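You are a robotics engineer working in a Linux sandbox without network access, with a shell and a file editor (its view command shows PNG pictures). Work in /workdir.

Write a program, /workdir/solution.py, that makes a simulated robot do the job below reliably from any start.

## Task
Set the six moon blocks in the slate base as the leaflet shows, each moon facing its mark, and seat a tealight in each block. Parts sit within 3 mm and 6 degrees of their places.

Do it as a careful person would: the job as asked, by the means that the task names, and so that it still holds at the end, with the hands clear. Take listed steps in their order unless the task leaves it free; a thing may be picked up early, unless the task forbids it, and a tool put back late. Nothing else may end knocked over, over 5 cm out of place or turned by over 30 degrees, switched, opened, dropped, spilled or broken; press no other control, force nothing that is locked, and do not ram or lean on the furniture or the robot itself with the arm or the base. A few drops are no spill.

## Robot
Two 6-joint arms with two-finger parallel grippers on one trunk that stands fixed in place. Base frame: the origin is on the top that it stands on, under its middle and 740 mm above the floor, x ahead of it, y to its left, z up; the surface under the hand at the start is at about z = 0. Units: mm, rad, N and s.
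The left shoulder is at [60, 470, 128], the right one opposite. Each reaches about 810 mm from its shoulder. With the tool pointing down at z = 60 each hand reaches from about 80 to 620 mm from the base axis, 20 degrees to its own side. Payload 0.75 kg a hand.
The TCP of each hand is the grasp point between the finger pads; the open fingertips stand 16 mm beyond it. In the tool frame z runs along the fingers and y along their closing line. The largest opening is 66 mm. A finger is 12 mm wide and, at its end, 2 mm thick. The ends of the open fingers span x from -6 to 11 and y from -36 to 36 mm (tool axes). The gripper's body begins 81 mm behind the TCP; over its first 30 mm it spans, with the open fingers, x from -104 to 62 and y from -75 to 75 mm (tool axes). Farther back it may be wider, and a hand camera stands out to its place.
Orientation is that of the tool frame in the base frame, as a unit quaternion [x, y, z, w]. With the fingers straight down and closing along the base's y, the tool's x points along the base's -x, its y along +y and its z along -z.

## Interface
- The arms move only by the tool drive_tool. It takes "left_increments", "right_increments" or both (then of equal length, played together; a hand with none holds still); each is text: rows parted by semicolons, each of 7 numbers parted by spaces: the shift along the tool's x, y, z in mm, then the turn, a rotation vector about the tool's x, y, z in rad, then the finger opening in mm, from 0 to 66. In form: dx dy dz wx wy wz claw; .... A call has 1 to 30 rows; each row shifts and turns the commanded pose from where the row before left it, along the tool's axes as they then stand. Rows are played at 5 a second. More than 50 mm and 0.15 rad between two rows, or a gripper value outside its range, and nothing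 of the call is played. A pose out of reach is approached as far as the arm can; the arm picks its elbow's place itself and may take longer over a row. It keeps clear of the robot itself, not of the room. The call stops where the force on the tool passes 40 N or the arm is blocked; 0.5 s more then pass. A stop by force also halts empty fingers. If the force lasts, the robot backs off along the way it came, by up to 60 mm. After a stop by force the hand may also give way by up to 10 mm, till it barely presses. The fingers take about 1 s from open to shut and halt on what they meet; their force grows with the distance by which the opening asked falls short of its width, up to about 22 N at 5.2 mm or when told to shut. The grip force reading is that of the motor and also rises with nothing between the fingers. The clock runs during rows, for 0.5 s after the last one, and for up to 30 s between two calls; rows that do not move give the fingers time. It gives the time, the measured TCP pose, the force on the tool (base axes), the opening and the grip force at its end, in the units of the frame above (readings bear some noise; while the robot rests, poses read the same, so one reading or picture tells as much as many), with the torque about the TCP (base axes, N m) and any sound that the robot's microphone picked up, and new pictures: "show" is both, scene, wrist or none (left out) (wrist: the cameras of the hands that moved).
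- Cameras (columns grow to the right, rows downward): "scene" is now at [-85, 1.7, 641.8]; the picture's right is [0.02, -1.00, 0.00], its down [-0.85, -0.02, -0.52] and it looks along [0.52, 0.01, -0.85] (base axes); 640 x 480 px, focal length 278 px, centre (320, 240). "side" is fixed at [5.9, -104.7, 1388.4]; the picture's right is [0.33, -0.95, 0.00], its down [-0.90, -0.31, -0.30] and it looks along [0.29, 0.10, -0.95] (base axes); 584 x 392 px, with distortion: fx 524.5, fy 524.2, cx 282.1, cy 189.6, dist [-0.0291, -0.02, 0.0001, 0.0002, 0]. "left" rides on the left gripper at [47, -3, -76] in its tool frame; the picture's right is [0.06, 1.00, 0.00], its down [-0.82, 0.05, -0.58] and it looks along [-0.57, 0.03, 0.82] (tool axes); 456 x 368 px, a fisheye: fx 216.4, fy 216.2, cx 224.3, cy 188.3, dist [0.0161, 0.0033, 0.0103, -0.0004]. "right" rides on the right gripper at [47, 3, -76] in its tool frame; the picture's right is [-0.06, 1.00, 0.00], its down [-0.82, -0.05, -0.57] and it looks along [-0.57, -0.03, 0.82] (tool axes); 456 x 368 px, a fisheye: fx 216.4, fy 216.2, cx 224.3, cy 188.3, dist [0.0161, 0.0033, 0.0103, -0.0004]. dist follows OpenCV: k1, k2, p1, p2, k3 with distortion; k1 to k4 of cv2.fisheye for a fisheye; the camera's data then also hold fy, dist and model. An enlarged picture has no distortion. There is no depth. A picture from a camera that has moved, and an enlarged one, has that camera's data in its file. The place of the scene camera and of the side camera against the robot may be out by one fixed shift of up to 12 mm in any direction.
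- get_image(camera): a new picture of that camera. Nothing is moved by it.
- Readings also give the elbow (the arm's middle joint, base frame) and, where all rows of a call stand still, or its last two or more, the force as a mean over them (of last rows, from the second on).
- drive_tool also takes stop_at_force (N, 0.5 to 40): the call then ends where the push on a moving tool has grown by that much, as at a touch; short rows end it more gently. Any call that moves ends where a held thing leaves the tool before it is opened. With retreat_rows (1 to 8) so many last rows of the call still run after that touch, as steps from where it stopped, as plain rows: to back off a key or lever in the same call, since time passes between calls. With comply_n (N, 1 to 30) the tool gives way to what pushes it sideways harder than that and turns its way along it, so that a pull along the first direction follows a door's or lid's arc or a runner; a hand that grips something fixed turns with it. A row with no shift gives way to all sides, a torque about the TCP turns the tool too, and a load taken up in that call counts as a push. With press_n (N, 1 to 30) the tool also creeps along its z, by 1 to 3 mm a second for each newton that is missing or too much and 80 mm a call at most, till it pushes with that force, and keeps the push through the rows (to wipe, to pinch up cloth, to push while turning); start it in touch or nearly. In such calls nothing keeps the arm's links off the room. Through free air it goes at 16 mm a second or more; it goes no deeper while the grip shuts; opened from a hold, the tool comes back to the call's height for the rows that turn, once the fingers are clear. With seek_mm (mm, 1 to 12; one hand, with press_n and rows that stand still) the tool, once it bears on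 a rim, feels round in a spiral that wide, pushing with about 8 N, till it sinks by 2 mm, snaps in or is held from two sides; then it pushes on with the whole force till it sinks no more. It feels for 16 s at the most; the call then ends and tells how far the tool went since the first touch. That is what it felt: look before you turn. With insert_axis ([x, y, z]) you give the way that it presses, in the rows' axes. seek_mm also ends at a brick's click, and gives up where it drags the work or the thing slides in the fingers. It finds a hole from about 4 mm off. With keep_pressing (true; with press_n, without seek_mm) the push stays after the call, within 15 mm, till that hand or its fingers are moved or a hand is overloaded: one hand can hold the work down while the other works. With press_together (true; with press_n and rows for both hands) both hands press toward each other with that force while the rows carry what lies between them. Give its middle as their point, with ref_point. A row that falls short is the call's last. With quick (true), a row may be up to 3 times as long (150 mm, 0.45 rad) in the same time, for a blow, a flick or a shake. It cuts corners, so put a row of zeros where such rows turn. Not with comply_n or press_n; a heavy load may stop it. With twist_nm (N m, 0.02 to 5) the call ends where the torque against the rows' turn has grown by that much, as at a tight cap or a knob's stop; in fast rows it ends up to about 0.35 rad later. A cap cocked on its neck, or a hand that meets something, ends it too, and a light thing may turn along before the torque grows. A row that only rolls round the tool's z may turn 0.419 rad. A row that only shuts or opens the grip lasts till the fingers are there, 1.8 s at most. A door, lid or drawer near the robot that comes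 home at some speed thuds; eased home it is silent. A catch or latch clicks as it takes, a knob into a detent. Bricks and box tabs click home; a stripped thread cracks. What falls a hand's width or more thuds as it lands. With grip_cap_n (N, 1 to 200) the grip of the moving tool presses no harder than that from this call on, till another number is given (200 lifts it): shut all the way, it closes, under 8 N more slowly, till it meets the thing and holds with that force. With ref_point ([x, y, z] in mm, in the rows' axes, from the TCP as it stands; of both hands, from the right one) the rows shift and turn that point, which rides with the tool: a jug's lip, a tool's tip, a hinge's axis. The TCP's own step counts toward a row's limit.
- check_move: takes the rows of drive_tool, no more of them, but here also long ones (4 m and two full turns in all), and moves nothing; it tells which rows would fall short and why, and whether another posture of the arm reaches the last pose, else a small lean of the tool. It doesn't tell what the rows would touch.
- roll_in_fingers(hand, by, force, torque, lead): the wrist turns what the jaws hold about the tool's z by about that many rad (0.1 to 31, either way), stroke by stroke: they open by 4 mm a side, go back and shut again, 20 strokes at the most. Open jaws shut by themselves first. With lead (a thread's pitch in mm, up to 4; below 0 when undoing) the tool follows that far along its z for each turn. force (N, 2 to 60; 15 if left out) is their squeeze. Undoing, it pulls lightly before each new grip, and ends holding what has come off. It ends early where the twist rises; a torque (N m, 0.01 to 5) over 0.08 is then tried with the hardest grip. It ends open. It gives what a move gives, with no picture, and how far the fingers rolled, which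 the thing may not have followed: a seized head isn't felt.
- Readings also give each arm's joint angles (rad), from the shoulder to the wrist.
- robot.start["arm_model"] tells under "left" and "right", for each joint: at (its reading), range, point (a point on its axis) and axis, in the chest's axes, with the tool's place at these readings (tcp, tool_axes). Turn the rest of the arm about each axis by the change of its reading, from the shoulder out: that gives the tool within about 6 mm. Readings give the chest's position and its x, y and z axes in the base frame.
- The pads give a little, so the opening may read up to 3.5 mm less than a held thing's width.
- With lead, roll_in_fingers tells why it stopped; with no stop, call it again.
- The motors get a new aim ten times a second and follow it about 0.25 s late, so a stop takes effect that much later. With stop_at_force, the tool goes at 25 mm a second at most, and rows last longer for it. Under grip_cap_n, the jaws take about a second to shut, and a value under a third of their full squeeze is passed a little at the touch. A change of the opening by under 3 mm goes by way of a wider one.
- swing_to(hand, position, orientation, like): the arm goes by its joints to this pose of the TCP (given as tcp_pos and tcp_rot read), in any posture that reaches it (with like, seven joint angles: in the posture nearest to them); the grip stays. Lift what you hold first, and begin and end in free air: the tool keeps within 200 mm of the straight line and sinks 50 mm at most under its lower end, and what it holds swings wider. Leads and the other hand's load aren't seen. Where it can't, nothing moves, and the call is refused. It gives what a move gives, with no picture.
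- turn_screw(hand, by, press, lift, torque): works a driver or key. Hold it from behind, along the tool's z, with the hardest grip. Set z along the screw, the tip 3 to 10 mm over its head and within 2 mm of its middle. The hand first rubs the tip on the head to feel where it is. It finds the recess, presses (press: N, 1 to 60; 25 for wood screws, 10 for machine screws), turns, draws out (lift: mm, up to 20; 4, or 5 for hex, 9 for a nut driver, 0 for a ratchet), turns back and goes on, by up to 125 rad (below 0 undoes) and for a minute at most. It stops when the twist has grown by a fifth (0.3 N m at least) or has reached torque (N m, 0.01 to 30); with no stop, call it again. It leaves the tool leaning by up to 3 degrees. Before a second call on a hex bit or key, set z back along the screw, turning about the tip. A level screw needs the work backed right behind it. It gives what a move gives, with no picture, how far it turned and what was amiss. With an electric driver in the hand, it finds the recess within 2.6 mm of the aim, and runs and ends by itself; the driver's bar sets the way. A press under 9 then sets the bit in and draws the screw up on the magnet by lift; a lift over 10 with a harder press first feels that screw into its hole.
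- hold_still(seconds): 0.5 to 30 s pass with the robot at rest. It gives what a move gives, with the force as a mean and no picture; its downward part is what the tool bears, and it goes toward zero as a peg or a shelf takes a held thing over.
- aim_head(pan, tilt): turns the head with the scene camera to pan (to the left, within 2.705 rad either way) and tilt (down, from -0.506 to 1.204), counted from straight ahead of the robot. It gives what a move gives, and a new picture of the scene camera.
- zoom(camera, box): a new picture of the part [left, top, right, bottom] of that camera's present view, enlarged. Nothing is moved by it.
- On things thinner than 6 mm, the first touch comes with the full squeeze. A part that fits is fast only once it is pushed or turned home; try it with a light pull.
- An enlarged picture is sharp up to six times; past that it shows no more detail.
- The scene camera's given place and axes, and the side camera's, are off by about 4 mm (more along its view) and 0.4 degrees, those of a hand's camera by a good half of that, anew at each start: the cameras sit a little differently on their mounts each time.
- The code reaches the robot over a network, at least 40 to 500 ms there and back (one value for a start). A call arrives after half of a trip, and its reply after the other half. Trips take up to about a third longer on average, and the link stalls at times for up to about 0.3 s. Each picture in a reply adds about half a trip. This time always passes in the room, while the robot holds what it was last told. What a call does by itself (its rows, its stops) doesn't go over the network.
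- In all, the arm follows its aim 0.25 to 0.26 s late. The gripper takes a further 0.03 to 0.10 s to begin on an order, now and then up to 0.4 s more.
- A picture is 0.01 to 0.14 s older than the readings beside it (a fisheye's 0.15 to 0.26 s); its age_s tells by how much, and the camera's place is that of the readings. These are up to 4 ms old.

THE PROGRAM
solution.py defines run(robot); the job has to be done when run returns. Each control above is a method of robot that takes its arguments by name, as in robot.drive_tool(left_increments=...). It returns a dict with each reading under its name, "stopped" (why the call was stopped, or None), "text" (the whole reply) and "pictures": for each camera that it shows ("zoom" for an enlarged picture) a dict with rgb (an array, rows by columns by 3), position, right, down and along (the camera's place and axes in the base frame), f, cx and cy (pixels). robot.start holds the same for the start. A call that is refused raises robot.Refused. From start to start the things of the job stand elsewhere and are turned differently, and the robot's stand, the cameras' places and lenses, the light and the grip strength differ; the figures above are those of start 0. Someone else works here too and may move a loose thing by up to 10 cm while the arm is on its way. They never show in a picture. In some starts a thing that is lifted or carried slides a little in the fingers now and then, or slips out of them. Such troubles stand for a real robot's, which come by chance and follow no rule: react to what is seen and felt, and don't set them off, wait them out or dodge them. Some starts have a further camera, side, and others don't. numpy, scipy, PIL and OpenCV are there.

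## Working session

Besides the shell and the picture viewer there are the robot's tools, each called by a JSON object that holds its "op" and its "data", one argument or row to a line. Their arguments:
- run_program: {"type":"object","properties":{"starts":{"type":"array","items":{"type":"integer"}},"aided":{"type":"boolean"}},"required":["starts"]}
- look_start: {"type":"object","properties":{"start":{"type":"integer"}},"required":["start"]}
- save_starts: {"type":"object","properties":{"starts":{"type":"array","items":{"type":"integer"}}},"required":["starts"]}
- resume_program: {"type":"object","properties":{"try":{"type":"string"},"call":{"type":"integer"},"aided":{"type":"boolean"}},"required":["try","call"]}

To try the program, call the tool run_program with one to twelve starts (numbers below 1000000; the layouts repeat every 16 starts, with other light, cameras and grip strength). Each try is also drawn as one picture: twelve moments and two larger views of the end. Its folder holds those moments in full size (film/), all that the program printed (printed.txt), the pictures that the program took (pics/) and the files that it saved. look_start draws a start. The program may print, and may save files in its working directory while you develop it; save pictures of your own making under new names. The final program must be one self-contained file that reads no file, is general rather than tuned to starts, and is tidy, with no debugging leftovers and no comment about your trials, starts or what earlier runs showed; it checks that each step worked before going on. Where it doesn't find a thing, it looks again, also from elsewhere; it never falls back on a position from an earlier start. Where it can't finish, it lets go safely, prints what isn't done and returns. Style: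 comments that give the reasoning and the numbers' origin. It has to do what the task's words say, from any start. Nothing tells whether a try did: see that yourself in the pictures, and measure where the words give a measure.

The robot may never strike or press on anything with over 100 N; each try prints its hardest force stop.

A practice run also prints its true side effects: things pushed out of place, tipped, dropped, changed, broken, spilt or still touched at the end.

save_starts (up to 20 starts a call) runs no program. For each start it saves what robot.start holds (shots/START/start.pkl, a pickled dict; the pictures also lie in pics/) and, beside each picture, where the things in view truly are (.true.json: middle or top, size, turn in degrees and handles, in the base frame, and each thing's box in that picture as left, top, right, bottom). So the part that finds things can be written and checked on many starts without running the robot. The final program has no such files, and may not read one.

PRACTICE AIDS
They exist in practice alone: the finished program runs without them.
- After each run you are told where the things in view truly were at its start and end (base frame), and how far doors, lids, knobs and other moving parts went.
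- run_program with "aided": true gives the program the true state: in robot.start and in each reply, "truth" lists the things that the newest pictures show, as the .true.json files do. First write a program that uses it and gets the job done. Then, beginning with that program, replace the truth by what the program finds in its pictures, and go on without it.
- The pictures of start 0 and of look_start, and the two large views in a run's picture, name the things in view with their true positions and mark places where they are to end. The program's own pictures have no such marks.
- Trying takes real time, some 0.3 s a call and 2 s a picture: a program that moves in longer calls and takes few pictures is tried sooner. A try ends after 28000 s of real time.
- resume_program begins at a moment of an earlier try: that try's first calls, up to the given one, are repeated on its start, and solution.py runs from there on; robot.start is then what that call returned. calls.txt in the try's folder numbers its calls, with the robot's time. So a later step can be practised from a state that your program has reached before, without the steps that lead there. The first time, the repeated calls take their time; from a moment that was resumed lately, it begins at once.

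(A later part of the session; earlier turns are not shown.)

```bash
cd /workdir; cat src/p4_arm.py src/p6_plan.py
```

```text
# ---------------------------------------------------------------- the arms
# Links and limits are those of robot.start["arm_model"]. Joints: waist, shoulder, elbow,
# forearm roll, wrist pitch, wrist roll. The left arm counts its waist and rolls the other way.
UPPER_ARM, FOREARM, WRIST_TO_TCP, ELBOW_BEND = 305.85, 300.0, 199.7, 0.196
# The limits leave 0.13 rad for the joints' errors, and keep elbow and wrist from stretching out.
LOWEST = np.array([-2.92, -1.68, 0.70, -2.92, 0.30, -2.92])
HIGHEST = np.array([2.92, 1.09, 2.97, 2.92, 2.06, 2.92])
STRETCHED = 0.5                             # in passing, the elbow may open this far
# How far an order has to lead each joint before it moves, as measured by small steps to and fro.
FRICTION = np.array([2.5, 10, 8, 3, 3.5, 3]) / 1000
FULL_OPENING = 66.0
DOWN = turn(1, np.pi)                       # the fingers straight down


def spaced(path, length=30.0, angle=0.13):
    """Poses along a fine path, a row apart; the first and last rows are shorter, to ease."""
    steps = untwist(inv(path[:-1]) @ path[1:])
    rows = np.r_[0, np.cumsum(np.maximum(norm(steps[:, :3]) / length, norm(steps[:, 3:]) / angle) + 1e-9)]
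    count = int(np.ceil(rows[-1])) + 2
    pace = np.minimum(np.minimum(np.arange(count) + 1, count - np.arange(count)), 3)
    marks = np.cumsum(pace) / pace.sum() * rows[-1]
    k = np.clip(np.searchsorted(rows, marks) - 1, 0, len(steps) - 1)
    return path[k] @ twist(steps[k] * ((marks - rows[k]) / np.diff(rows)[k])[:, None])


class Arm:
    """Moves one arm by true poses: those in the map, as against those that its motors read."""

    def __init__(self, robot, hand):
        self.robot, self.hand = robot, hand
        self.shoulder = np.add(robot.start["chest position"], robot.start["arm_model"][hand]["point"][1])
        self.mirror = np.array([-1, 1, 1, -1, 1, -1]) if hand == "left" else np.ones(6)
        self.read(robot.start)
        # The last posture ordered, the way each joint last moved, and the order's lead apart from friction.
        self.order, self.sense, self.sag = self.motors, np.zeros(6), np.zeros(6)
        self.opening = FULL_OPENING
        self.lessons, self.weights, self.trim = [], np.zeros(12), np.zeros(6)
        self.shunned = []                   # poses that were part of a step that failed

    # ---- kinematics

    def elbow_frame(self, q):
        return (shift(*self.shoulder) @ turn(2, q[..., 0]) @ turn(1, q[..., 1] + ELBOW_BEND)
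                @ shift(z=UPPER_ARM) @ turn(1, q[..., 2] - ELBOW_BEND))

    def tool(self, q):
        return (self.elbow_frame(q) @ shift(z=FOREARM) @ turn(2, q[..., 3]) @ turn(1, q[..., 4])
                @ turn(2, q[..., 5]) @ shift(z=WRIST_TO_TCP))

    def joints(self, T):
        """The posture with the elbow up. Out of reach it has the elbow straight."""
        wrist = T[..., :3, 3] - WRIST_TO_TCP * T[..., :3, 2] - self.shoulder
        bend = np.arccos(np.clip((norm(wrist) ** 2 - UPPER_ARM ** 2 - FOREARM ** 2) / (2 * UPPER_ARM * FOREARM), -1, 1))
        lean = (np.arctan2(norm(wrist[..., :2]), wrist[..., 2])
                - np.arctan2(FOREARM * np.sin(bend), UPPER_ARM + FOREARM * np.cos(bend)))
        q = np.stack([np.arctan2(wrist[..., 1], wrist[..., 0]), lean - ELBOW_BEND, bend + ELBOW_BEND], -1)
        R = inv(self.elbow_frame(q)) @ T
        return np.concatenate([q, np.stack([np.arctan2(R[..., 1, 2], R[..., 0, 2]), lean_of(R),
                                            np.arctan2(R[..., 2, 1], -R[..., 2, 0])], -1)], -1)

    def strain(self, T):
        """A cost for holding the tool so: it grows as the arm stretches, and is endless past a limit."""
        q = self.joints(T)
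        cost = (np.maximum(1.2 - q[..., 2], 0) / 0.3) ** 2
        for other in self.shunned:
            cost = cost + 2.0 * (norm(q - self.joints(other)) < 0.3)
        return np.where(((q > LOWEST) & (q < HIGHEST)).all(-1), cost, np.inf)

    # ---- the error of the readings

    def causes(self, q):
        """What the joints' own offsets, a shift of the map and one of the fingers would each add.

        Their sizes are the usual ones: 3 degrees, 8 mm for the scene camera, 3 mm for the hand's.
        """
        T = self.tool(q)
        shifted = [shift(*step) @ T for step in 8 * np.eye(3)] + [T @ shift(*step) for step in 3 * np.eye(3)]
        return np.stack([q * 0 + offset for offset in 0.05 * np.eye(6)]
                        + [wrapped(self.joints(other) - self.joints(T)) for other in shifted], -1)

    def error(self, q):
        """True joints less read ones. What the last look left unexplained holds near its posture."""
        near = np.exp(-(norm(q - self.lessons[-1][0]) / 0.8) ** 2) if self.lessons else 0 * q[..., 0]
        return self.causes(q) @ self.weights + near[..., None] * self.trim

    def learn(self, T):
        """Takes in that the tool is truly at T now."""
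        q = self.joints(T)
        self.lessons.append((q, q - self.motors))
        postures, errors = map(np.array, zip(*self.lessons))
        # Play and bending leave about 0.008 rad a joint unexplained.
        causes = self.causes(postures).reshape(-1, 12) / 0.008
        self.weights = np.linalg.solve(causes.T @ causes + np.eye(12), causes.T @ errors.ravel() / 0.008)
        self.trim = errors[-1] - self.causes(q) @ self.weights

    @property
    def T(self):
        q = self.motors
        for _ in range(3):
            q = self.motors + self.error(q)
        return self.tool(q)

    # ---- driving

    def read(self, reply):
        # The joints give the finer orientation, the TCP's reading the finer position.
        T = self.tool(np.delete(reply[self.hand + "_joint angles"], 2) * self.mirror)
        self.motors = self.joints(pose(T[:3, :3], reply[self.hand + "_tcp_pos"]))
        self.width = reply[self.hand + "_width"]

    def play(self, orders):
        """Sends these postures as rows."""
        for part in np.array_split(orders, (len(orders) + 29) // 30):
            aims = self.tool(np.vstack([self.order, part]))
            rows = "; ".join(" ".join(f"{value:.5f}" for value in [*step, self.opening])
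                             for step in untwist(inv(aims[:-1]) @ aims[1:]))
            reply = self.robot.drive_tool(**{self.hand + "_increments": rows})
            self.read(reply)
            self.order = part[-1]
            if reply["stopped"] or "as far as the arm can" in reply["text"]:
                self.order = self.motors
                raise Trouble(f"the {self.hand} arm fell short: {reply['stopped'] or 'out of reach'}")

    def follow(self, path, length=30.0, touching=False):
        """Drives along true poses in rows of this length, leading each joint against its friction."""
        q = self.joints(spaced(np.concatenate([[self.T], path]), length))
        orders, turning_point = [], self.motors
        for posture in q - self.error(q):
            ahead = posture - turning_point
            moves = (ahead * self.sense > 0) | (np.abs(ahead) > 0.0015)
            self.sense = np.where(moves, np.sign(ahead), self.sense)
            turning_point = np.where(moves, posture, turning_point)
            orders.append(posture + self.sag + self.sense * FRICTION)
        # The soft joints take about a second to come to rest.
        self.play(np.array(orders + orders[-1:] * 2))
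        if not touching:
            self.sag = self.order - self.motors - self.sense * FRICTION

    def feel_down(self):
        """Presses straight down and feels round in a small spiral, till what is held sinks in."""
        rows = "; ".join([f"0 0 0 0 0 0 {self.opening}"] * 2)
        self.read(self.robot.drive_tool(**{self.hand + "_increments": rows}, press_n=6, seek_mm=3,
                                        insert_axis=(-self.T[2, :3]).tolist()))
        self.order = self.motors

    def swung(self, T, angle):
        """T as a turn of the waist would carry it."""
        return shift(*self.shoulder) @ turn(2, angle) @ shift(*-self.shoulder) @ T

    def set_fingers(self, opening):
        self.opening = opening
        self.play(np.array([self.order] * 4))


# ---------------------------------------------------------------- planning
# Leaning the tool about its closing line keeps the pads flat on the part and adds to the reach.
# Past 36 degrees a part's weight works hard against the grip, so that is a last resort.
TILTS = np.radians([0, 8, -8, 16, -16, 23, -23, 30, -30, 36, -36, 44, -44, 52, -52])
LEANING = (TILTS / np.radians(35)) ** 2 + np.maximum(np.degrees(np.abs(TILTS)) - 36, 0) / 2
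TURNS = turn(2, np.arange(24) * np.pi / 12)
# Setting a thing down on the way costs as much as a long stretch or a tight squeeze.
DETOUR = 5.0
Move = collections.namedtuple("Move", "cost thing hand grasp end final")


def grasps(shape):
    """The tool's poses in a part's frame, by the side that it faces and by its lean.

    A block is held 24 mm under its top, near its centre of mass. A tealight is held by its top
    8 mm, so the fingertips stay 2 mm above the block when it is seated.
    """
    depth = 24.0 if shape in BLOCKS else 9.0 - 3 * np.abs(np.sin(TILTS))
    return TURNS[:, None] @ shift(z=shape.height - depth) @ DOWN @ turn(1, TILTS) @ shift(z=-FINGERTIP)


def crowding(table, poses, opening, *without):
    """A cost for having the hand at these poses: it grows as other things come near."""
    room = table.clearance(poses, hand_points(opening), *without)
    return np.where(room > 3, (np.maximum(16 - room, 0) / 7) ** 2, np.inf)


class Planner:
    """Finds the cheapest next move for one thing."""

    def __init__(self, table, hands, thing):
        self.table, self.hands, self.thing = table, hands, thing
        self.grasps = grasps(thing.shape)
        self.sides = np.arange(0, len(TURNS), 6 if thing.shape in BLOCKS else 1)
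        self.taking = self.costs(thing.T)[0]

    def costs(self, T):
        """The cost of a grip on the thing at the poses T @ TURNS, by turn, hand, side and lean."""
        tools = T @ self.grasps
        costs = np.stack([np.maximum(hand.strain(tools), hand.strain(shift(z=HOVER) @ tools))
                          for hand in self.hands]) + LEANING
        reached = np.isfinite(costs).any(0)
        # The fingers may come right down to the block that a tealight stands in.
        under = [block for block in self.table.blocks if norm(recess(block)[:3, 3] - T[:3, 3]) < 20]
        costs[:, reached] += crowding(self.table, tools[reached], opening_for(self.thing.shape), self.thing, *under)
        return costs[:, (np.arange(len(TURNS))[:, None] + self.sides) % len(TURNS)].swapaxes(0, 1)

    def cheapest(self, T, costs, final):
        """The cheapest move to one of the poses T @ TURNS, which have these costs."""
        total = self.taking + costs
        k, hand, side, lean = np.unravel_index(np.argmin(total), total.shape)
        return Move(total.min(), self.thing, self.hands[hand], self.grasps[self.sides[side], lean], T @ TURNS[k], final)

    def aside(self, onward=0.0, dislike=lambda poses: 0.0):
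        """The cheapest move to a free spot. It counts the next grip there, and `onward` for that grip."""
        best = self.cheapest(self.thing.T, np.full((1, 1, 1, 1), np.inf), False)
        good_enough = self.taking.min() + np.min(onward) + DETOUR + 1.5
        for spot in self.table.free_spots(self.thing):
            if best.cost <= good_enough:
                break
            there = self.costs(spot)
            later = (there + onward).min((1, 2, 3)) + dislike(spot @ TURNS) + DETOUR
            best = min(best, self.cheapest(spot, there + later[:, None, None, None], False), key=lambda move: move.cost)
        return best

    def toward(self, destination):
        """The cheapest move to the destination or on the way there. A tealight has no front."""
        giving = self.costs(destination)[:1 if self.thing.shape in BLOCKS else None]
        if self.table.intruders(self.thing, destination):
            giving += np.inf
        best = self.cheapest(destination, giving, True)
        if best.cost > self.taking.min() + giving.min() + DETOUR:
            best = min(best, self.aside(giving.min(0)), key=lambda move: move.cost)
        return best


def vantage(table, hands, point, distance, worth=lambda eyes: 0):
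    """A hand, and a pose in which its camera looks at a point from a place of much worth."""
    yaw, tilt = grid(np.arange(24) * np.pi / 12, np.radians([-20, -10, 0, 10, 20, 30])).T
    options = []
    for hand in hands:
        cameras = shift(*point) @ turn(2, yaw) @ DOWN @ turn(1, tilt) @ pose(hand.mount[:3, :3]) @ shift(z=-distance)
        tools = cameras @ inv(hand.mount)
        costs = hand.strain(tools) + tilt ** 2 - worth(cameras[:, :3, 3]) + 0.1 * np.abs(hand.joints(tools)[:, 5])
        costs[table.clearance(tools, hand_points(FULL_OPENING)) < 35] = np.inf
        options.append((costs.min(), hand, tools[np.argmin(costs)]))
    cost, hand, T = min(options, key=lambda option: option[0])
    if not np.isfinite(cost):
        raise Trouble("no hand can get a view of the place")
    return hand, T
```

```bash
cd /workdir; cat src/p5_hand.py
```

```text
# ---------------------------------------------------------------- the hands
FINGERTIP = 16.0                            # beyond the TCP
MARGIN = 20.0                               # covers the arm's errors and its cutting of corners
HOVER = 60.0                                # a grip is begun and ended this far above its place


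def hand_points(opening):
    """Points on the fingers, the camera, the gripper's body and the wrist, in the tool's frame."""
    finger = np.vstack([grid(xs, ys, [z]) for z, xs, ys in (
        (16, (-5, 5), (1,)), (6, (-8, 7), (1, 7)), (-4, (-12, 9), (2, 12)), (-14, (-15, 11), (3, 17)),
        (-30, (-15, 18), (4, 32)), (-45, (-15, 20), (5, 45)), (-65, (-20, 20), (45,)))]) + [0, opening / 2, 0]
    return np.vstack([finger, finger * [1, -1, 1], grid([32, 62], [-20, 20], [-72]),
                      grid(np.linspace(-104, 62, 6), np.linspace(-75, 75, 5), [-81]),
                      grid([-104, -20, 62], [-75, 0, 75], [-130]), grid([-45, 45], [-45, 45], [-200, -245])])


def opening_for(shape):
    return min(shape.width + 18, FULL_OPENING)


def slipped(v):
    """A held part's shift and turn about the fingertips, where they pinch it."""
    return shift(z=FINGERTIP) @ twist(v) @ shift(z=-FINGERTIP)


class Hand(Arm):
    """An arm with its camera, and the part that it holds."""
    # This part of the fisheye's view holds the fingers and the table under them.
    PICTURE_BOX, MIDDLE_BOX = [75, 20, 375, 290], [154, 118, 294, 258]

    def __init__(self, robot, hand, table):
        super().__init__(robot, hand)
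        self.table, self.mat = table, None
        self.held, self.grip = None, np.eye(4)          # the held part, and its pose in the tool's frame
        self.mount = inv(self.tool(self.motors)) @ View(robot.start["pictures"][hand], 1.0).given
        # Parked straight ahead of its shoulder, the arm hides little from the scene camera.
        self.parking = shift(*self.shoulder[:2] + [210, 0], 300) @ DOWN

    # ---- getting about

    def arc(self, stops):
        """A path through these poses, by the joints so as to stay in reach, and just over what is in the way.

        It also gives the room that this path has to spare; that is negative if the margin isn't kept.
        """
        postures, legs = self.joints(stops), []
        for a, b, p, q in zip(stops, stops[1:], postures, postures[1:]):
            count = int(norm(a[:3, 3] - b[:3, 3]) / 15 + np.abs(p - q).max() / 0.12) + 2
            legs.append(self.tool(np.linspace(p, q, count)))
            legs[-1][:, 2, 3] = np.linspace(a[2, 3], b[2, 3], count)
        path, lifts = np.concatenate(legs), np.arange(0.0, 200.0, 10.0)
        room = self.table.clearance(shift(z=lifts)[:, None] @ path, self.body(), self.held)
        enough = room >= np.minimum(MARGIN, room[-1] - 0.5)
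        need = lifts[np.argmax(enough[::-1].cumprod(0)[::-1], 0)]
        way = np.r_[0, np.cumsum(norm(np.diff(path[:, :2, 3], axis=0)))]
        path = shift(z=(need - np.maximum(np.abs(way - way[:, None]) - 15, 0)).max(1)) @ path
        spare = room[-1].min() - min(MARGIN, room[-1, [0, -1]].min() - 1)
        stretched = self.joints(path)[:, 2].min() < min(STRETCHED, postures[:, 2].min() - 0.05)
        return np.concatenate([path, stops[-1:]]), -np.inf if stretched else spare

    def route(self, goal):
        """To get round the pole or the leaflet, the arm draws in toward its shoulder or its parking place."""
        ends = np.array([self.T, goal])
        out = ends[:, :2, 3] - self.shoulder[:2]
        detours = [shift(*(-unit(out) * np.clip(norm(out) - 260, 0, pull)[:, None]).T) @ ends for pull in (0, 60, 120, 200)]
        detours.append([shift(*self.parking[:2, 3], ends[:, 2, 3].max()) @ DOWN])
        best, most = None, -MARGIN / 2
        for detour in detours:
            path, spare = self.arc(np.array([ends[0], *detour, goal]))
            if spare >= 0:
                return path
            if spare > most:
                best, most = path, spare
        if best is None:
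            raise Trouble(f"the {self.hand} hand has no free way")
        return best

    def travel(self, goal):
        self.follow(self.route(goal))

    def park(self):
        if norm(self.T[:3, 3] - self.parking[:3, 3]) > 40:
            self.travel(self.parking)

    # ---- looking

    def picture(self, box=PICTURE_BOX):
        view = View(self.robot.zoom(camera=self.hand, box=box)["pictures"]["zoom"], self.mat)
        self.mat = view.mat
        return view

    def fingers(self, T):
        return [(FingerShape(side, self.width), T) for side in (-1, 1)]

    def find_mount(self):
        """The camera sits some millimetres off its given place; the fingertips show by how much."""
        view, given, fingers = self.picture(), self.mount, self.fingers(np.eye(4))
        fit = Fit(lambda x: [(view, shift(*x) @ given, fingers, [0, 1])], [3, 3, 3], (20, 14, 9, 6, 4, 3, 2))
        self.mount = shift(*fit.x) @ given
        note("mount", dict(x=fit.x))

    def roughly(self, view, members, wanted, moved, spread, count):
        """A random search for the twist x that best lays outlines, moved by moved(x), on the picture.

        The members' poses, and what `moved` gives, are in the tool's frame.
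        """
        back, up = inv(self.mount), self.T[2, :3] @ self.mount[:3, :3]
        scene, edges = [(shape, back @ T) for shape, T in members], [np.zeros((0, 7))]
        for k in wanted:
            part, T = outline_in(view, scene, k, up), members[k][1]
            edges.append(np.c_[apply(T, part[:, :3]), part[:, 3:6] @ T[:3, :3].T, part[:, 6]])
        edges = np.vstack(edges)
        if len(edges) < 10:
            return np.zeros(6)
        edges = edges[::1 + len(edges) // 300]

        def score(guesses, blur):
            return in_batches(view.match, back @ moved(guesses), edges, blur) - 0.004 * norm(guesses / spread) ** 2

        guesses = spread * self.table.rng.standard_normal((count, 6))
        return narrow(score, guesses, (5, 4, 3, 2, 2, 1.5), self.table.rng)[0]

    def match(self, view, things, widened):
        """Fits to a picture the hand's pose, x[:6], its grip, x[6:12], and the first three things' places."""
        guess, practised = self.T, len(self.lessons) > 1

        def members(x):
            T = guess @ twist(x[:6])
            return ([(thing.shape, slid(thing.T, v)) for thing, v in zip(things, x[12:].reshape(-1, 3))]
                    + [(thing.shape, thing.T) for thing in things[3:]]
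                    + ([(self.held.shape, T @ slipped(x[6:12]) @ self.grip)] if self.held else []) + self.fingers(T))

        # At first the hand may be 15 mm and 6 degrees off; later looks find it within a third of that.
        doubt = np.repeat([4, 0.02] if practised and not widened else [9, 0.05], 3)
        sliding = np.array([8, 1.5, 8, 0.03, 0.25, 0.03] if widened else [3, 1.5, 3, 0.03, 0.07, 0.03])
        if self.held and self.held.shape is TEALIGHT and not widened:
            # A disc tells little of its distance and lean, so it is taken to slide only downward.
            sliding = np.array([0.15, 0.5, 3, 0.003, 0.003, 0.003])
        x = np.zeros(21)
        nearby = [(shape, inv(guess) @ T) for shape, T in members(x)]
        wanted = [k for k, thing in enumerate(things) if thing.shape is not LEAFLET]
        x[:6] = self.roughly(view, nearby, wanted, lambda x: inv(twist(x)), doubt, 2000 if doubt[0] < 5 else 10000)
        if self.held:
            wanted.append(len(things))
            x[6:12] = self.roughly(view, nearby, wanted[-1:], slipped, sliding, 8000 if widened else 2000)
        return Fit(lambda x: [(view, guess @ twist(x[:6]) @ self.mount, members(x), wanted)],
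                   np.r_[doubt, sliding, [0.5, 0.5, 0.005] * 3], (6, 4, 3, 2, 2), x)

    def look(self, target=None):
        """Finds the hand's true pose, how it holds its part, and the places of what is near."""
        view, guess, table = self.picture(), self.T, self.table
        things = sorted((thing for thing in table.things if thing is not self.held), key=lambda thing: (
            thing is not target, thing.shape.distance(apply(inv(thing.T), guess[:3, 3]))))
        count = len(things)
        for widened in False, True:
            fit = self.match(view, things, widened)
            note("look", locals())
            if self.held and fit.support(count, unseen=0) < 0.6:
                trouble = f"the {self.held.shape.name} has slipped in the fingers"
            elif target and fit.support(0, unseen=1) < 0.5:
                trouble = f"the {target.shape.name} is no longer where it was"
            elif fit.support(*range(count), unseen=1) < 0.45:
                trouble = f"the {self.hand} hand's picture doesn't match the map"
            else:
                break
        else:
            raise Trouble(trouble)
        if fit.support(*range(count)):
            self.learn(guess @ twist(fit.x[:6]))
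        if self.held:
            self.grip = slipped(fit.x[6:12]) @ self.grip
            self.held.T = self.T @ self.grip
        for thing, v in zip(things, fit.x[12:].reshape(-1, 3)):
            thing.T = slid(thing.T, v)
        table.read_moons(view, self.T @ self.mount, self.fingers(self.T))
        table.discover(view, self.T @ self.mount, False, self.fingers(self.T))

    def inspect(self, block):
        """Reads a block's sides in an enlarged picture; the block stands in the middle of the view."""
        self.look(block)
        self.table.read_moons(self.picture(self.MIDDLE_BOX), self.T @ self.mount, self.fingers(self.T))

    # ---- taking and setting down

    def holding(self):
        """The pads give, so the opening reads up to 3.5 mm less than the part's width."""
        return bool(self.held) and self.width > self.held.shape.width - 6

    def body(self):
        """Points on the hand and on what it holds, in the tool's frame."""
        if not self.held:
            return hand_points(self.opening)
        return np.vstack([hand_points(self.width), apply(self.grip, self.held.shape.hull_points())])

    def arrive(self, target, goal, height):
        """Goes to at least this height above goal(), well clear of everything, and looks."""
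        heights = height + np.arange(0.0, 100.0, 5.0)
        heights = heights[:max(1, np.sum(self.joints(shift(z=heights + 20) @ goal())[:, 2] > STRETCHED))]
        room = self.table.clearance(shift(z=heights) @ goal(), self.body(), self.held)
        above = shift(z=heights[np.argmax(room >= min(MARGIN, room.max()))]) @ goal()
        self.follow(np.concatenate([self.route(self.swung(shift(z=20) @ above, -0.02)), [self.swung(above, -0.006)]]))
        self.look(target)

    def line_up(self, target, goal, height):
        """Comes down to this height above goal() and looks, till little is left to correct.

        A joint that turns round has play and friction to take up, which costs 1 to 3 mm. So the
        hand only sinks, and the waist stops about 1 mm short and always finishes the same way.
        """
        for _ in range(5):
            above = self.swung(shift(z=height) @ goal(), -0.002)
            start = shift(z=max(self.T[2, 3] - above[2, 3], 18)) @ self.swung(above, -0.012)
            self.follow([start, above], 10)
            self.look(target)
            off = np.abs(apply(self.T, self.feet()) - apply(self.swung(goal(), -0.002), self.feet()))[:, :2].max()
            note("line_up", locals())
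            if off < 1.6:
                return

    def feet(self):
        """What has to find its way in, in the tool's frame: the held part's foot, or the fingertips."""
        if not self.held:
            return grid([0], [-20, 20], [FINGERTIP])
        half = BLOCK_SIDE / 2 if self.held.shape in BLOCKS else 0
        return apply(self.grip, grid([-half, half], [-half, half], [0]))

    def sink(self, goal):
        """The last way down. The hand isn't turned any more, and the rest is corrected at once."""
        way = (apply(goal, self.feet()) - apply(self.T, self.feet())).mean(0)
        self.follow([shift(*way[:2], -3) @ self.T, shift(*way) @ self.T], 5, touching=True)

    def pick(self, thing, grasp):
        """Takes a thing; `grasp` is the tool's pose in the thing's frame."""
        def goal():
            return thing.T @ grasp

        depth = thing.top - apply(goal(), [0, 0, FINGERTIP])[2]
        self.opening = opening_for(thing.shape)
        self.arrive(thing, goal, depth + 30)
        self.line_up(thing, goal, depth + 8)
        self.sink(goal())
        if (self.T - goal())[2, 3] > 1.5:
            self.sink(goal())
        self.set_fingers(0.0)
        if not -5 < self.width - thing.shape.width < 3:
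            raise Trouble(f"the fingers didn't close on the {thing.shape.name}")
        self.held, self.grip = thing, inv(self.T) @ thing.T
        note("gripped", locals())
        self.grip[1, 3] -= apply(self.grip, thing.shape.middle)[1]         # the fingers centre it

    def place(self, target, destination):
        """Seats the held part in the target's pocket or recess; destination() is its pose there."""
        def goal():
            """The fingertips stay above the rim; a part that is held low falls the last bit."""
            T = destination() @ inv(self.grip)
            tips = apply(T, grid([-5, 5], [0], [FINGERTIP]))[:, 2].min() - destination()[2, 3]
            return shift(z=np.clip(RECESS_DEPTH + 0.5 - tips, 0, 3)) @ T

        def height():
            self.look(target)
            height = (apply(self.T, self.feet()) - apply(goal(), self.feet()))[:, 2].mean()
            note("entered", dict(locals(), goal=goal))
            return height

        self.arrive(target, goal, RECESS_DEPTH + 25)
        for _ in range(4):
            if self.table.clearance(goal()[None], hand_points(self.width), self.held, target) < 0:
                raise Trouble(f"the {self.held.shape.name} has turned too far in the fingers")
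            self.line_up(target, goal, RECESS_DEPTH + 8)
            self.sink(goal())
            left = height()
            if left > 1.5:
                self.follow([shift(z=-min(left + 1, 4)) @ self.T], 5, touching=True)
                left = height()
            if left > 2.5:
                self.feel_down()
                left = height()
            if left < 2.5:
                self.held.T = destination()
                return self.let_go()
        raise Trouble(f"the {self.held.shape.name} won't go into its place")

    def put_down(self, destination):
        """Sets the held part on the table, where a few millimetres don't matter."""
        def goal():
            return destination @ inv(self.grip)

        with contextlib.suppress(Trouble):
            self.arrive(None, goal, 25)
        if norm(self.T[:2, 3] - goal()[:2, 3]) > 40 or not self.holding():
            raise Trouble(f"the {self.held.shape.name} didn't get to the free spot")
        self.follow([shift(z=8) @ goal()], 10)
        self.sink(shift(z=-1.5) @ goal())
        self.held.T = shift(*(self.T @ self.grip - destination)[:2, 3]) @ destination
        self.let_go()

    def let_go(self):
        """Opens the fingers and draws the hand up."""
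        self.set_fingers(opening_for(self.held.shape) if self.held else FULL_OPENING)
        self.held = None
        self.follow([shift(z=45) @ self.T], 15)
```

```bash
cd /workdir; cat src/p7_job.py; cat dev/build.py dev/x_full.py dev/notes.py dev/ed.py
```

```text
# ---------------------------------------------------------------- the job
LOOKOUTS = grid([300, 120, 480], [0, 250, -250, 430, -430], [20])       # a hand's picture spans about 300 mm


def berth(base, block):
    """A block's place in the base, with its moon to the mark."""
    return seat(base, block.shape.phase) @ turn(2, -block.moon_side() * np.pi / 2)


def apart(thing, T):
    """How far a thing's corners are from where they would be at the pose T; a tealight may be turned."""
    points = thing.shape.corners if thing.shape in BLOCKS else [[0, 0, 0], [0, 0, thing.shape.height]]
    return norm(apply(thing.T, points) - apply(T, points)).max()


class Job:
    def __init__(self, robot):
        shoulders = [np.add(robot.start["chest position"], robot.start["arm_model"][hand]["point"][1])
                     for hand in ("left", "right")]
        self.robot, self.table = robot, Table(robot, shoulders)
        self.hands = [Hand(robot, hand, self.table) for hand in ("left", "right")]
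        self.peeks, self.lookouts, self.begun = collections.Counter(), list(LOOKOUTS), False

    def park(self, *but):
        for hand in self.hands:
            if hand not in but:
                hand.park()

    def visit(self, hands, point, distance, worth=lambda eyes: 0):
        """Brings the handier of these hands' cameras to look at a point."""
        hand, T = vantage(self.table, hands, point, distance, worth)
        self.park(hand)
        hand.shunned.append(T)
        hand.travel(T)
        return hand

    def planner(self, thing):
        return Planner(self.table, self.hands, thing)

    # ---- what is done

    def block_is_set(self, pocket):
        base, block = self.table.first(BASE), self.table.first(BLOCKS[pocket])
        return bool(base and block and block.moon_side() is not None and apart(block, berth(base, block)) < 3.5)

    def tealight_in(self, block):
        return next((tealight for tealight in self.table.tealights if apart(tealight, recess(block)) < 2.7), None)

    def loose(self):
        """The blocks that are not set, in the leaflet's order, and the tealights that are not seated."""
        blocks = sorted(self.table.blocks, key=lambda block: block.shape.phase)
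        seated = [self.tealight_in(block) for block in blocks]
        return ([block for block in blocks if not self.block_is_set(block.shape.phase)]
                + [tealight for tealight in self.table.tealights if tealight not in seated])

    def undone(self):
        blocks = [self.table.first(shape) for shape in BLOCKS]
        return ([f"the {shape.name} is not set" for k, shape in enumerate(BLOCKS) if not self.block_is_set(k)]
                + [f"the {shape.name} has no tealight" for shape, block in zip(BLOCKS, blocks)
                   if not (block and self.tealight_in(block))])

    # ---- looking

    def begin(self):
        self.park()
        self.table.first_survey()
        for hand in self.hands:
            hand.find_mount()
        self.begun = True

    def practise(self, hand):
        """Two looks at the base show an arm the errors of its readings."""
        base = self.table.first(BASE)
        near_end = min((seat(base, pocket)[:3, 3] for pocket in (0, 5)), key=lambda end: norm(end - hand.shoulder))
        self.visit([hand], base.middle if hand.lessons else near_end, 280).look()

    def look_around(self):
        """Looks for what the scene camera can't see, from one more place above the table."""
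        if not self.lookouts:
            raise GivingUp(f"the {self.table.missing()[0].name} is nowhere to be seen")
        with contextlib.suppress(Trouble):
            self.visit(self.hands, self.lookouts.pop(0), 300).look()

    def find_moon(self, block):
        """Looks at the sides that have not been seen, or else turns one of them to the scene camera."""
        if block.moon.max() < -0.1 or np.sort(block.moon)[-2] >= 0.1:
            block.moon[:] = 0
        unseen = -turn(2, np.flatnonzero(block.moon > -0.45) * np.pi / 2)[:, :3, 1]

        def worth(eyes):
            return 5 * np.clip(unit(eyes - block.middle) @ block.T[:3, :3] @ unseen.T - 0.25, 0, 0.3).sum(1) / 0.3

        def dislike(poses):
            return 5 * (1 + (unit(poses[:, :3, 3]) * (poses[:, :3, :3] @ unseen[0])).sum(1))

        self.peeks[block] += 1
        if self.peeks[block] % 4:
            self.visit(self.hands, block.middle, 200, worth).inspect(block)
            note("peek", dict(moon=block.moon))
        else:
            self.move(block, None, lambda planner: planner.aside(dislike=dislike))

    # ---- moving things

    def ghosts(self):
        """The blocks as they will stand in the base."""
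        return [Thing(shape, seat(self.table.first(BASE), pocket)) for pocket, shape in enumerate(BLOCKS)]

    def out_of_the_way(self, planner, *places):
        """A move to a spot that is far from these places, and handy even when the base is full."""
        def dislike(poses):
            return sum(np.maximum(160 - norm(poses[:, :2, 3] - T[:2, 3]), 0) / 5 for T in places)

        with self.table.pretending(self.table.things + self.ghosts()):
            return planner.aside(dislike=dislike)

    def walled_in(self):
        """A loose thing that the blocks set before its turn would make hard to get at."""
        bare = [thing for thing in self.table.things if thing.shape in (BASE, LEAFLET)]

        def cost(thing, ghosts):
            with self.table.pretending(bare + ghosts):
                return self.planner(thing).taking.min()

        for thing in self.loose():
            ghosts = self.ghosts()[:thing.shape.phase if thing.shape in BLOCKS else None]
            if cost(thing, ghosts) > cost(thing, []) + DETOUR:
                return thing

    def making_room(self, move, places, plan):
        """The move, or else one that sets aside a neighbour which makes it much dearer."""
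        table, loose = self.table, self.loose()
        others = sorted((other for other in table.blocks + table.tealights if other is not move.thing), key=lambda other: (
            other not in loose, min(norm(other.T[:2, 3] - T[:2, 3]) for T in places)))
        for count in range(1, len(others) + 1):
            with table.pretending([thing for thing in table.things if thing not in others[:count]]):
                eased = plan(self.planner(move.thing)).cost
            # What is in its place already is taken out only if nothing else helps.
            if eased + DETOUR < move.cost and (others[count - 1] in loose or np.isinf(move.cost)):
                clearings = (self.out_of_the_way(self.planner(other), *places) for other in others[count - 1::-1])
                return next((clearing for clearing in clearings if clearing.cost + eased < move.cost), move)
        return move

    def move(self, thing, target, plan, *places):
        """Makes the move that plan(planner) gives, or room for it. Its end rides with the target."""
        move = plan(self.planner(thing))
        if move.cost > 2.5 * DETOUR:
            move = self.making_room(move, (thing.T, *places), plan)
        note("plan", locals())
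        if np.isinf(move.cost):
            raise Trouble(f"no hand can move the {thing.shape.name} as needed")
        thing, hand = move.thing, move.hand
        self.park(hand)
        # Should the move fail, the next plan prefers other postures.
        shunned = hand.shunned
        hand.shunned = shunned + [thing.T @ move.grasp, move.end @ move.grasp]
        relative = inv(target.T) @ move.end if move.final else None
        hand.pick(thing, move.grasp)
        if move.final:
            hand.place(target, lambda: target.T @ relative)
        else:
            hand.put_down(move.end)
        hand.shunned = shunned
        hand.park()
        self.table.survey(thing)

    def bring(self, thing, target, destination):
        self.move(thing, target, lambda planner: planner.toward(destination), destination)

    def seat_tealight(self, tealights):
        """Pairs the loose tealights with empty blocks so that few need a detour, and seats the first."""
        empty = [block for block in map(self.table.first, BLOCKS) if not self.tealight_in(block)]
        planners = [self.planner(tealight) for tealight in tealights]
        giving = [planners[0].costs(recess(block)).min(0) for block in empty]
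        costs = np.array([[min((planner.taking + give).min(), 2 * DETOUR) for give in giving] for planner in planners])
        # A tealight that lies askew on a block comes first, as it is in the way of any other.
        k, j = min(zip(*linear_sum_assignment(costs)), key=lambda pair: (tealights[pair[0]].T[2, 3] < 20, pair[1]))
        self.bring(tealights[k], empty[j], recess(empty[j]))

    # ---- the whole

    def step(self):
        """Does the next thing that the map shows to be left, in the leaflet's order."""
        table, base, loose = self.table, self.table.first(BASE), self.loose()
        pocket = next((pocket for pocket in range(6) if not self.block_is_set(pocket)), None)
        unpractised = [hand for hand in self.hands if len(hand.lessons) < 2]
        if not table.missing():
            self.lookouts = list(LOOKOUTS)
        if base and unpractised:
            self.practise(unpractised[0])
        elif table.missing() and (self.lookouts or not base or not loose):
            self.look_around()
        elif pocket is None:
            self.seat_tealight(loose)
        elif not (block := table.first(BLOCKS[pocket])):
            self.look_around()
        elif block.moon_side() is None:
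            self.find_moon(block)
        elif thing := self.walled_in():
            self.move(thing, None, self.out_of_the_way)
        else:
            self.bring(block, base, berth(base, block))

    def empty(self, hand):
        """Sets what a hand still holds on a free spot that suits its grip and its posture."""
        spots = (self.table.free_spots(hand.held)[:150, None] @ TURNS).reshape(-1, 4, 4)
        tools = spots @ inv(hand.grip)
        costs = (np.maximum(hand.strain(tools), hand.strain(shift(z=HOVER) @ tools))
                 + 2 * norm(hand.joints(tools) - hand.motors))
        best = np.argsort(costs)[:500]
        best = best[np.argmin(costs[best] + crowding(self.table, tools[best], FULL_OPENING, hand.held))]
        hand.shunned.append(tools[best])
        hand.put_down(spots[best])

    def clear_hands(self):
        for hand in self.hands:
            if hand.holding():
                self.empty(hand)
            elif hand.held:
                self.table.things.remove(hand.held)
                hand.held = None
            if hand.opening == 0:
                hand.let_go()
        self.park()

    def work(self):
        """Twelve moves and about as many looks do the job; the rest of the steps are for mishaps."""
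        troubles = 0
        for _ in range(90):
            note("step", locals())
            try:
                if not self.begun:
                    self.begin()
                elif troubles:
                    self.clear_hands()
                    self.table.survey()
                if not self.undone():
                    return
                self.step()
                troubles = 0
            except (Trouble, self.robot.Refused) as trouble:
                print(trouble)
                troubles += 1
                if troubles == 8:
                    raise GivingUp("eight tries in a row have failed") from trouble


def run(robot):
    job = Job(robot)
    try:
        job.work()
    except GivingUp as reason:
        print(f"Giving up: {reason}.")
    for _ in range(3):
        with contextlib.suppress(Trouble, robot.Refused):
            job.clear_hands()
    print("; ".join(job.undone()) or "All six blocks are set, each with its tealight.")
import glob,sys
parts=sorted(glob.glob('/workdir/src/p*.py'))
src=''.join(open(p).read() for p in parts).rstrip()+'\n'
open('/workdir/dev/core.py','w').write(src)
if len(sys.argv)>1:
    if sys.argv[1]=='final': open('/workdir/solution.py','w').write(src)
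    else: open('/workdir/solution.py','w').write(src+'\n\n'+open(sys.argv[1]).read())
print(len(src.splitlines()),'lines')
import sys, time, traceback; sys.path.insert(0,'/workdir/dev')
from rec import Rec, compare
import notes; notes.G=globals(); note=notes.note
run0=run
def run(robot):
    import builtins
    rb=Rec(robot); t0=time.time(); f=open('notes.txt','w'); p0=builtins.print
    def p(*a,**k): p0(*a,**k,file=f,flush=True)
    def both(*a,**k): p0(*a,**k); p('###',*a,**k)
    notes.print=p; globals()['print']=both
    try: run0(rb)
    except BaseException: both(traceback.format_exc()[-700:])
    finally: rb.save(); import pickle; pickle.dump(notes.LOOKS,open('looks.pkl','wb'))
    both('real %.0f cpu %.0f'%(time.time()-t0,time.process_time()))
"""dev only: logging hooks"""
import numpy as np, cv2, time
np.set_printoptions(precision=2, suppress=True, linewidth=200)
G={}
cnt=[0]; LOOKS=[]
def deg(x): return np.r_[x[:3],np.degrees(x[3:6])]
def draw(view, scenes, fit, n=0, sc=1):
    im=np.clip(view.rgb*view.mat,0,255).astype(np.uint8)[:,:,::-1].copy()
    im=cv2.resize(im,None,fx=sc,fy=sc,interpolation=cv2.INTER_CUBIC)
    _,cam,mem,_=scenes(fit.x)[n]
    for (m,k),(edges,at,right,w,sl) in getattr(fit,'marks',{}).items():
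        if m!=n: continue
        p=view.pixels(G['apply'](G['inv'](cam)@mem[k][1],edges[:,:3])); r=((p-at)*right).sum(1)
        for a,b,c in zip(p,r,w):
            cv2.circle(im,tuple(int(v) for v in np.rint((a+.5)*sc-.5)),1,(0,255,0) if abs(b)<max(1.2,sl[0]) and c>0 else (0,0,255),-1)
    return im
def clock(h): return getattr(h.robot,'last',{}).get('clock',0)
def note(kind,L):
    s=L.get('self'); inv,untwist=G['inv'],G['untwist']
    if kind=='look':
        f=L['fit']; cnt[0]+=1; th=L['things']; t=L['target']; r=s.robot
        tr=[x for x in r.log[-1][2].get('truth',[]) if s.held and x['name'].split()[-1] in s.held.shape.name]
        if tr: c=min((np.array(x['centre']) for x in tr),key=lambda c:np.linalg.norm(c-L['guess'][:3,3]))
        print(f"  L{cnt[0]} t{clock(s)} {s.hand[0]}{' WIDE' if L['widened'] else ''} at {L['guess'][:3,3].round(0)} dT",deg(f.x[:6]).round(1),'sup %d/%d'%(sum(f.found.values()),sum(f.seen.values())),
              'tgt %.2f %s'%(f.support(0,unseen=-1), (f.x[12:15]*[1,1,57.3]).round(1)) if t else '', 'held %.2f %s'%(f.support(len(th),unseen=-1),deg(f.x[6:12]).round(1)) if s.held else '',
              'tru-tcp %s'%(c-r.last[s.hand+'_tcp_pos']).round(0) if tr else '')
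        import state; S=state.shapes(G)
        LOOKS.append(dict(call=len(r.log)-1,n=cnt[0],hand=s.hand,guess=L['guess'],mount=s.mount,mat=s.mat,width=s.width,held=s.held and S.index(s.held.shape),grip=s.grip,x=f.x,things=[(S.index(x.shape),x.T) for x in th]))
        if G.get('SAVE',True): cv2.imwrite('look%03d.jpg'%cnt[0],draw(L['view'],f.scenes,f))
    elif kind in('line_up','entered'):
        g=L['goal'](); T=s.T; P=s.grip if s.held else G['shift'](z=16)
        e=(T@P)[:3,3]-(g@P)[:3,3]; r=np.degrees(untwist(T@inv(g))[3:])
        print('    ',kind,'off %.2f'%L.get('off',L.get('height')),e,r,'sag',(s.sag*1000).round(0).tolist(),'F',s.robot.last[s.hand+'_contact_force'])
    elif kind=='gripped':
        print('    gripped w',s.width,'grip err',deg(untwist(inv(s.T)@L['thing'].T@L['grasp'])))
    elif kind=='plan':
        b=L['move']; print('plan',b.thing.shape.name,b.thing.middle[:2].round(0),'' if b.thing is L['thing'] else '(ROOM for %s)'%L['thing'].shape.name,'%.1f'%b.cost,b.hand.hand,'final' if b.final else 'via %s'%b.end[:2,3],'tilt %.0f'%(180-np.degrees(G['lean_of'](b.grasp))))
    elif kind in ('check','closeup'):
        sup=L['support']; th=L['thing']
        if kind=='closeup' or sup is None or sup<.8 or L['moved']>1.5: print('  ',kind,th.shape.name,th.middle.round(0),'sup',sup and round(sup,2),(L['T']-th.T)[:2,3],'%.1f'%np.degrees(G['yaw_of'](L['T']@inv(th.T))))
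    elif kind=='identify':
        if G.get('VERB'): print('   ident',L['shape'].name,L['thing'].middle.round(0),L['support'])
    elif kind=='step':
        import state; n=len(s.table.robot.log)-1; state.save(s,'state%04d.pkl'%n,G,L['troubles']); print('-- call',n+G.get('CALL0',0),'t',clock(s.hands[0]),'missing',[x.name for x in s.table.missing()]); s.table.robot.save()if G.get('EVERY') else 0
    else: print(kind,{k:v for k,v in L.items() if k!='self'})
def sub(f,a,b,n=1):
    p='/workdir/'+(f if '/' in f else 'src/'+f); s=open(p).read(); assert s.count(a)==n,(f,a,s.count(a)); open(p,'w').write(s.replace(a,b))
def between(f,a,b,new):
    p='/workdir/'+(f if '/' in f else 'src/'+f); s=open(p).read(); assert s.count(a)==1,(f,a,s.count(a)); i=s.index(a); j=s.index(b,i) if b else len(s); open(p,'w').write(s[:i]+new+s[j:])
```

```bash
cd /workdir; cat dev/rec.py dev/state.py dev/brief.py dev/t_survey.py; cat /tmp/d.py; ls runs | tail -20; df -h /workdir | tail -1
```

```text
"""dev only: wraps robot, records every call and reply"""
import pickle, time, numpy as np
from scipy.spatial.transform import Rotation as Rot
class Rec:
    def __init__(s, robot):
        s.r = robot; s.start = robot.start; s.Refused = robot.Refused; s.last = robot.start; s.log=[]; s.f=open('log.pkl','wb'); s.add(('start', {}, robot.start))
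    def add(s,e):
        pickle.dump(e,s.f); s.f.flush(); s.log.append((e[0],e[1],{k:v for k,v in e[2].items() if k=='truth'}))
    def __getattr__(s, n):
        f = getattr(s.r, n)
        def g(**k):
            t=time.time()
            o = f(**k); o['_real']=time.time()-t; s.add((n, k, o))
            if 'left_tcp_pos' in o: s.last = o
            return o
        return g
    def save(s): pass
def load(run,most=10**9):
    f=open('/workdir/runs/%s/log.pkl'%run,'rb'); out=[]
    try:
        while len(out)<most:
            e=pickle.load(f)
            if isinstance(e,list): return e[:most]
            out.append(e)
    except EOFError: pass
    return out
def proj(p, X):
    d = np.asarray(X, float) - p['position']
    return np.array([p['cx'] + p['f'] * (d @ p['right']) / (d @ p['along']), p['cy'] + p['f'] * (d @ p['down']) / (d @ p['along'])])
def rows_to(pos, R, tp, tR, w, step=30, ang=0.12, hold=0):
    dv = np.asarray(tp) - pos
    rv = (R.inv() * tR).as_rotvec()
    n = int(max(1, np.ceil(np.linalg.norm(dv) / step), np.ceil(np.linalg.norm(rv) / ang)))
    rows = []
    for i in range(n):
        Ri = R * Rot.from_rotvec(rv * i / n)
        rows.append(list(Ri.inv().apply(dv / n)) + list(rv / n) + [w])
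    rows += [[0]*6+[w]]*hold
    return '; '.join(' '.join('%.4f' % v for v in r) for r in rows)
DOWN = Rot.from_quat([0, 1, 0, 0])
def ori(yaw=0, pitch=0):
    return Rot.from_euler('z', yaw, degrees=True) * DOWN * Rot.from_euler('y', pitch, degrees=True)
class Replay:
    """serves a recorded log; zooms are matched by nearest box"""
    class Refused(Exception): pass
    def __init__(s, f, loose=False):
        s.log = pickle.load(open(f, 'rb')) if isinstance(f,str) else f; s.start = s.log[0][2]; s.i = 0; s.loose=loose
    def __getattr__(s, n):
        def g(**k):
            if s.loose and n=='zoom':
                c=[e for e in s.log[s.i:s.i+40] if e[0]=='zoom' and e[1]['camera']==k['camera']]
                return min(c,key=lambda e:np.abs(np.array(e[1]['box'])-k['box']).sum())[2]
            s.i += 1
            while s.log[s.i][0] != n: s.i += 1
            return s.log[s.i][2]
        return g
def compare(tb, truth):
    out=[]
    for th in tb.things:
        c=[t for t in truth if t['name'].split()[-1] in th.shape.name and (('block' not in t['name']) or t['name'].startswith(th.shape.name[:-6]))]
        if not c: continue
        t=min(c,key=lambda t:np.linalg.norm(np.array(t['centre'])-th.middle))
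        yaw=np.degrees(np.arctan2(th.T[1,0],th.T[0,0])); s=th.moon_side() if 'block' in t['name'] else 0
        d=(yaw+90*(s or 0)-t['yaw']+180)%360-180
        if s is None: d=(d+45)%90-45
        out.append((th.shape.name,th.middle-t['centre'],0 if 'tea' in t['name'] else d,s,th.moon))
    return out
"""dev only: saves and restores the job's state"""
import pickle, numpy as np
def shapes(G): return [G['LEAFLET'],G['BASE'],G['TEALIGHT']]+G['BLOCKS']
def save(job,f,G,troubled):
    tb=job.table; S=shapes(G)
    d=dict(things=[(S.index(t.shape),t.T,t.moon) for t in tb.things],correction=tb.correction,mat=tb.mat,troubled=troubled,
      hands=[{k:(tb.things.index(v) if k=='held' and v else v) for k,v in h.__dict__.items() if k not in('robot','table')} for h in job.hands])
    pickle.dump(d,open(f,'wb'))
def load(robot,f,G,start):
    d=pickle.load(open(f,'rb')); S=shapes(G); now=robot.start; robot.start=start
    job=G['Job'](robot); robot.start=now; tb=job.table
    for k,T,m in d['things']:
        t=G['Thing'](S[k],T); t.moon=m; tb.things.append(t)
    tb.correction,tb.mat=d['correction'],d['mat']
    for h,x in zip(job.hands,d['hands']):
        h.__dict__.update(x); h.held=None if h.held is None else tb.things[h.held]
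    return job,d['troubled']
import sys,re
for r in sys.argv[1:]:
    L=open('/workdir/runs/%s/notes.txt'%r).read().split('\n'); out=[]; cur=None
    for l in L:
        if l.startswith('plan'): cur=[l.replace(' block','').replace('direct','d').replace('best','b')]; out.append(cur)
        elif l.startswith('###') and not l.startswith('### real') or l.startswith(('peek','mount')): out.append([l[:110]]); 
        elif cur is not None:
            m=re.match(r'\s+(line_up|entered) off (\S+)',l)
            if m: cur.append(m[1][0]+'%.1f'%float(m[2]))
            elif 'gripped' in l: cur.append('G')
            elif 'WIDE' in l: cur.append('W')
            elif l.strip().startswith('closeup'): cur.append('c'+re.search(r'sup (\S+)',l)[1])
    print('==',r); print('\n'.join(' '.join(c) for c in out))
import sys,pickle,copy,time; sys.path.insert(0,'/workdir/dev')
import core; from core import *
from rec import *
core.note=lambda *a:None
np.set_printoptions(precision=1,suppress=True,linewidth=200)
for run in sys.argv[1:]:
    run,*dz=run.split(':'); log=__import__('rec').load(run)[:70]
    for n,a,o in log:
        for p in o.get('pictures',{}).values():
            if dz and a.get('camera')=='scene': p['position']=np.add(p['position'],[0,0,float(dz[0])])
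    rb=Replay(log,loose=True); job=Job(rb); tb=job.table; t=time.time()
    tb.first_survey(); c=compare(tb,rb.start['truth'])
    E=np.array([x[1] for x in c if x[0]!='leaflet']); m=np.median(E,0)
    print(run,dz,'%.0fs'%(time.time()-t),'missing',[s.name for s in tb.missing()],'shift',m,'corr',untwist(tb.correction)[2].round(1),'leaf',[x[1]-m for x in c if x[0]=='leaflet'],
      'worst %.1f'%norm(E-m).max(),'yaw %.1f'%max(abs(x[2]) for x in c),'moons',sum(x[3] is not None for x in c if 'block' in x[0]))
import sys,pickle; sys.path.insert(0,'/workdir/dev')
import core; from core import *
from rec import *
np.set_printoptions(precision=1,suppress=True,linewidth=200)
ims=[]
def note(k,L):
    if k=='identify' and L['shape'] in BLOCKS:
        print('   ',L['shape'].name,L['thing'].middle.round(0),'sup',L['support'] and round(L['support'],2),'fitted z %.1f'%L['fitted'][2,3],'mark %.2f'%L['_'])
        if not ims or ims[-1] is not L['view']: ims.append(L['view']); print('^ new')
core.note=note
for run in sys.argv[1:]:
    log=load(run,60); rb=Replay(log,loose=True); job=Job(rb); tb=job.table; tb.first_survey()
    print([(t.shape.name[:8],t.middle[:2].round(0)) for t in tb.blocks],tb.missing(),untwist(tb.correction))
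    print([(t['name'][:8],t['centre'][:2]) for t in log[0][2]['truth'] if 'block' in t['name']])
I=[cv2.resize(np.clip(v.rgb*v.mat,0,255).astype(np.uint8)[:,:,::-1],(320,240),interpolation=cv2.INTER_AREA) for v in ims]
while len(I)%4: I.append(I[0]*0)
cv2.imwrite('/tmp/m.png',np.vstack([np.hstack(I[i:i+4]) for i in range(0,len(I),4)]))
013_start1
014_start2
014_start3
014_start4
014_start5
014_start6
014_start7
014_start8
014_start9
015_start10
015_start11
015_start13
016_start0
016_start12
016_start14
016_start15
016_start2
016_start4
016_start5
016_start9
/dev/vda        252G  5.2G   76G   7% /
```

```bash
cd /workdir; cat dev/sim.py
```

```text
"""offline: the job's logic with perfect perception and motion.  usage: sim.py [-v] LAYOUT[:SEED]..."""
import sys,time; sys.path.insert(0,'/workdir/dev')
import core; from core import *
from t_plan import world
import notes
VERB='-v' in sys.argv; OUT=[]
notes.print=lambda *a:OUT.append(' '.join(map(str,a)))
core.print=notes.print
core.note=lambda k,L: notes.note(k,L) if k=='plan' else None
core.FRICTION[:]=0
class W: pass
def play(s,orders):
    T=s.tool(np.array(orders)); room=s.table.clearance(T,hand_points(s.width if s.held else s.opening),s.held).min()
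    W.room=min(W.room,room); W.rows+=len(orders)
    if room<0: OUT.append('HIT %.1f at %s'%(room,T[-1][:3,3].round(0)))
    q=np.array(orders); bad=((q<LOWEST-[.13,.13,.5,.13,.25,.13])|(q>HIGHEST+.13)).any(0)
    if bad.any(): OUT.append('LIMIT %s'%np.flatnonzero(bad))
    s.motors=s.order=orders[-1]
    if s.held: s.held.T=s.T@s.grip
def sides(tb,eye,thing,least):
    for k in range(4):
        F=thing.T@turn(2,k*np.pi/2); p=apply(F,[0,-26.5,thing.shape.height/2+4]); c=unit(eye-p)@-F[:3,1]
        if c>least and not any(sh.hides(apply(inv(T),eye),apply(inv(T),p[None]),0)[0] for sh,T in tb.members(thing)): thing.moon[k]=-1 if k else 1
def look(s,target=None):
    s.lessons.append((s.motors,np.zeros(6)))
def set_fingers(s,o):
    s.opening=o
    s.width=o if o else min(s.table.things,key=lambda t:norm(t.middle-s.T[:3,3])).shape.width-1
def survey(tb,*a):
    for b in tb.blocks: sides(tb,np.array([-85,0,642.]),b,.35)
    W.surveys+=1
    if W.surveys==W.when:
        loose=W.job.loose()
        if loose: shove(tb,loose[0] if W.rng.random()<.5 else loose[W.rng.integers(len(loose))])
def shove(tb,t,gap=8):
    for _ in range(100):
        v=np.r_[W.rng.uniform(-100,100,2),W.rng.uniform(-1,1)]; T=slid(t.T,v)
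        if norm(v[:2])<100 and tb.within_reach(T[None,:3,3])[0] and min(sh.distance(apply(inv(U)@T,t.shape.hull_points())).min() for sh,U in tb.members(t)+tb.fixtures)>gap:
            t.T=T; return
Hand.play=play; Hand.look=look; Hand.set_fingers=set_fingers; Hand.find_mount=lambda s:None
Hand.inspect=lambda s,b: sides(s.table,(s.T@s.mount)[:3,3],b,.25)
Table.survey=Table.first_survey=survey
for a in [a for a in sys.argv[1:] if a!='-v']:
    i,*seed=map(int,a.split(':')); rb,tb=world(i); rb.Refused=KeyboardInterrupt; OUT.clear(); W.room=99; W.rows=0; W.surveys=0; W.when=-1
    J=Job(rb); J.table.things=tb.things; W.job=J; core.Job=lambda r:J; t0=time.time()
    if seed:
        W.rng=np.random.default_rng([i,seed[0]]); W.when=W.rng.integers(1,12)
        if seed[0]>=100:
            for t in J.loose(): shove(J.table,t)
    run(rb); ok=not J.undone()
    P=[o for o in OUT if o.startswith('plan')]; other=[o for o in OUT[:-1] if not o.startswith('plan')]
    print(a,'OK' if ok else 'FAIL','moves',len(P),'room-making',sum('ROOM' in p for p in P),'peeks',sum(J.peeks.values()),'room %.1f'%W.room,'rows',W.rows,'%.0fs'%(time.time()-t0),sorted(set(other))[:4],flush=True)
    if VERB: print('\n'.join(OUT))
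```

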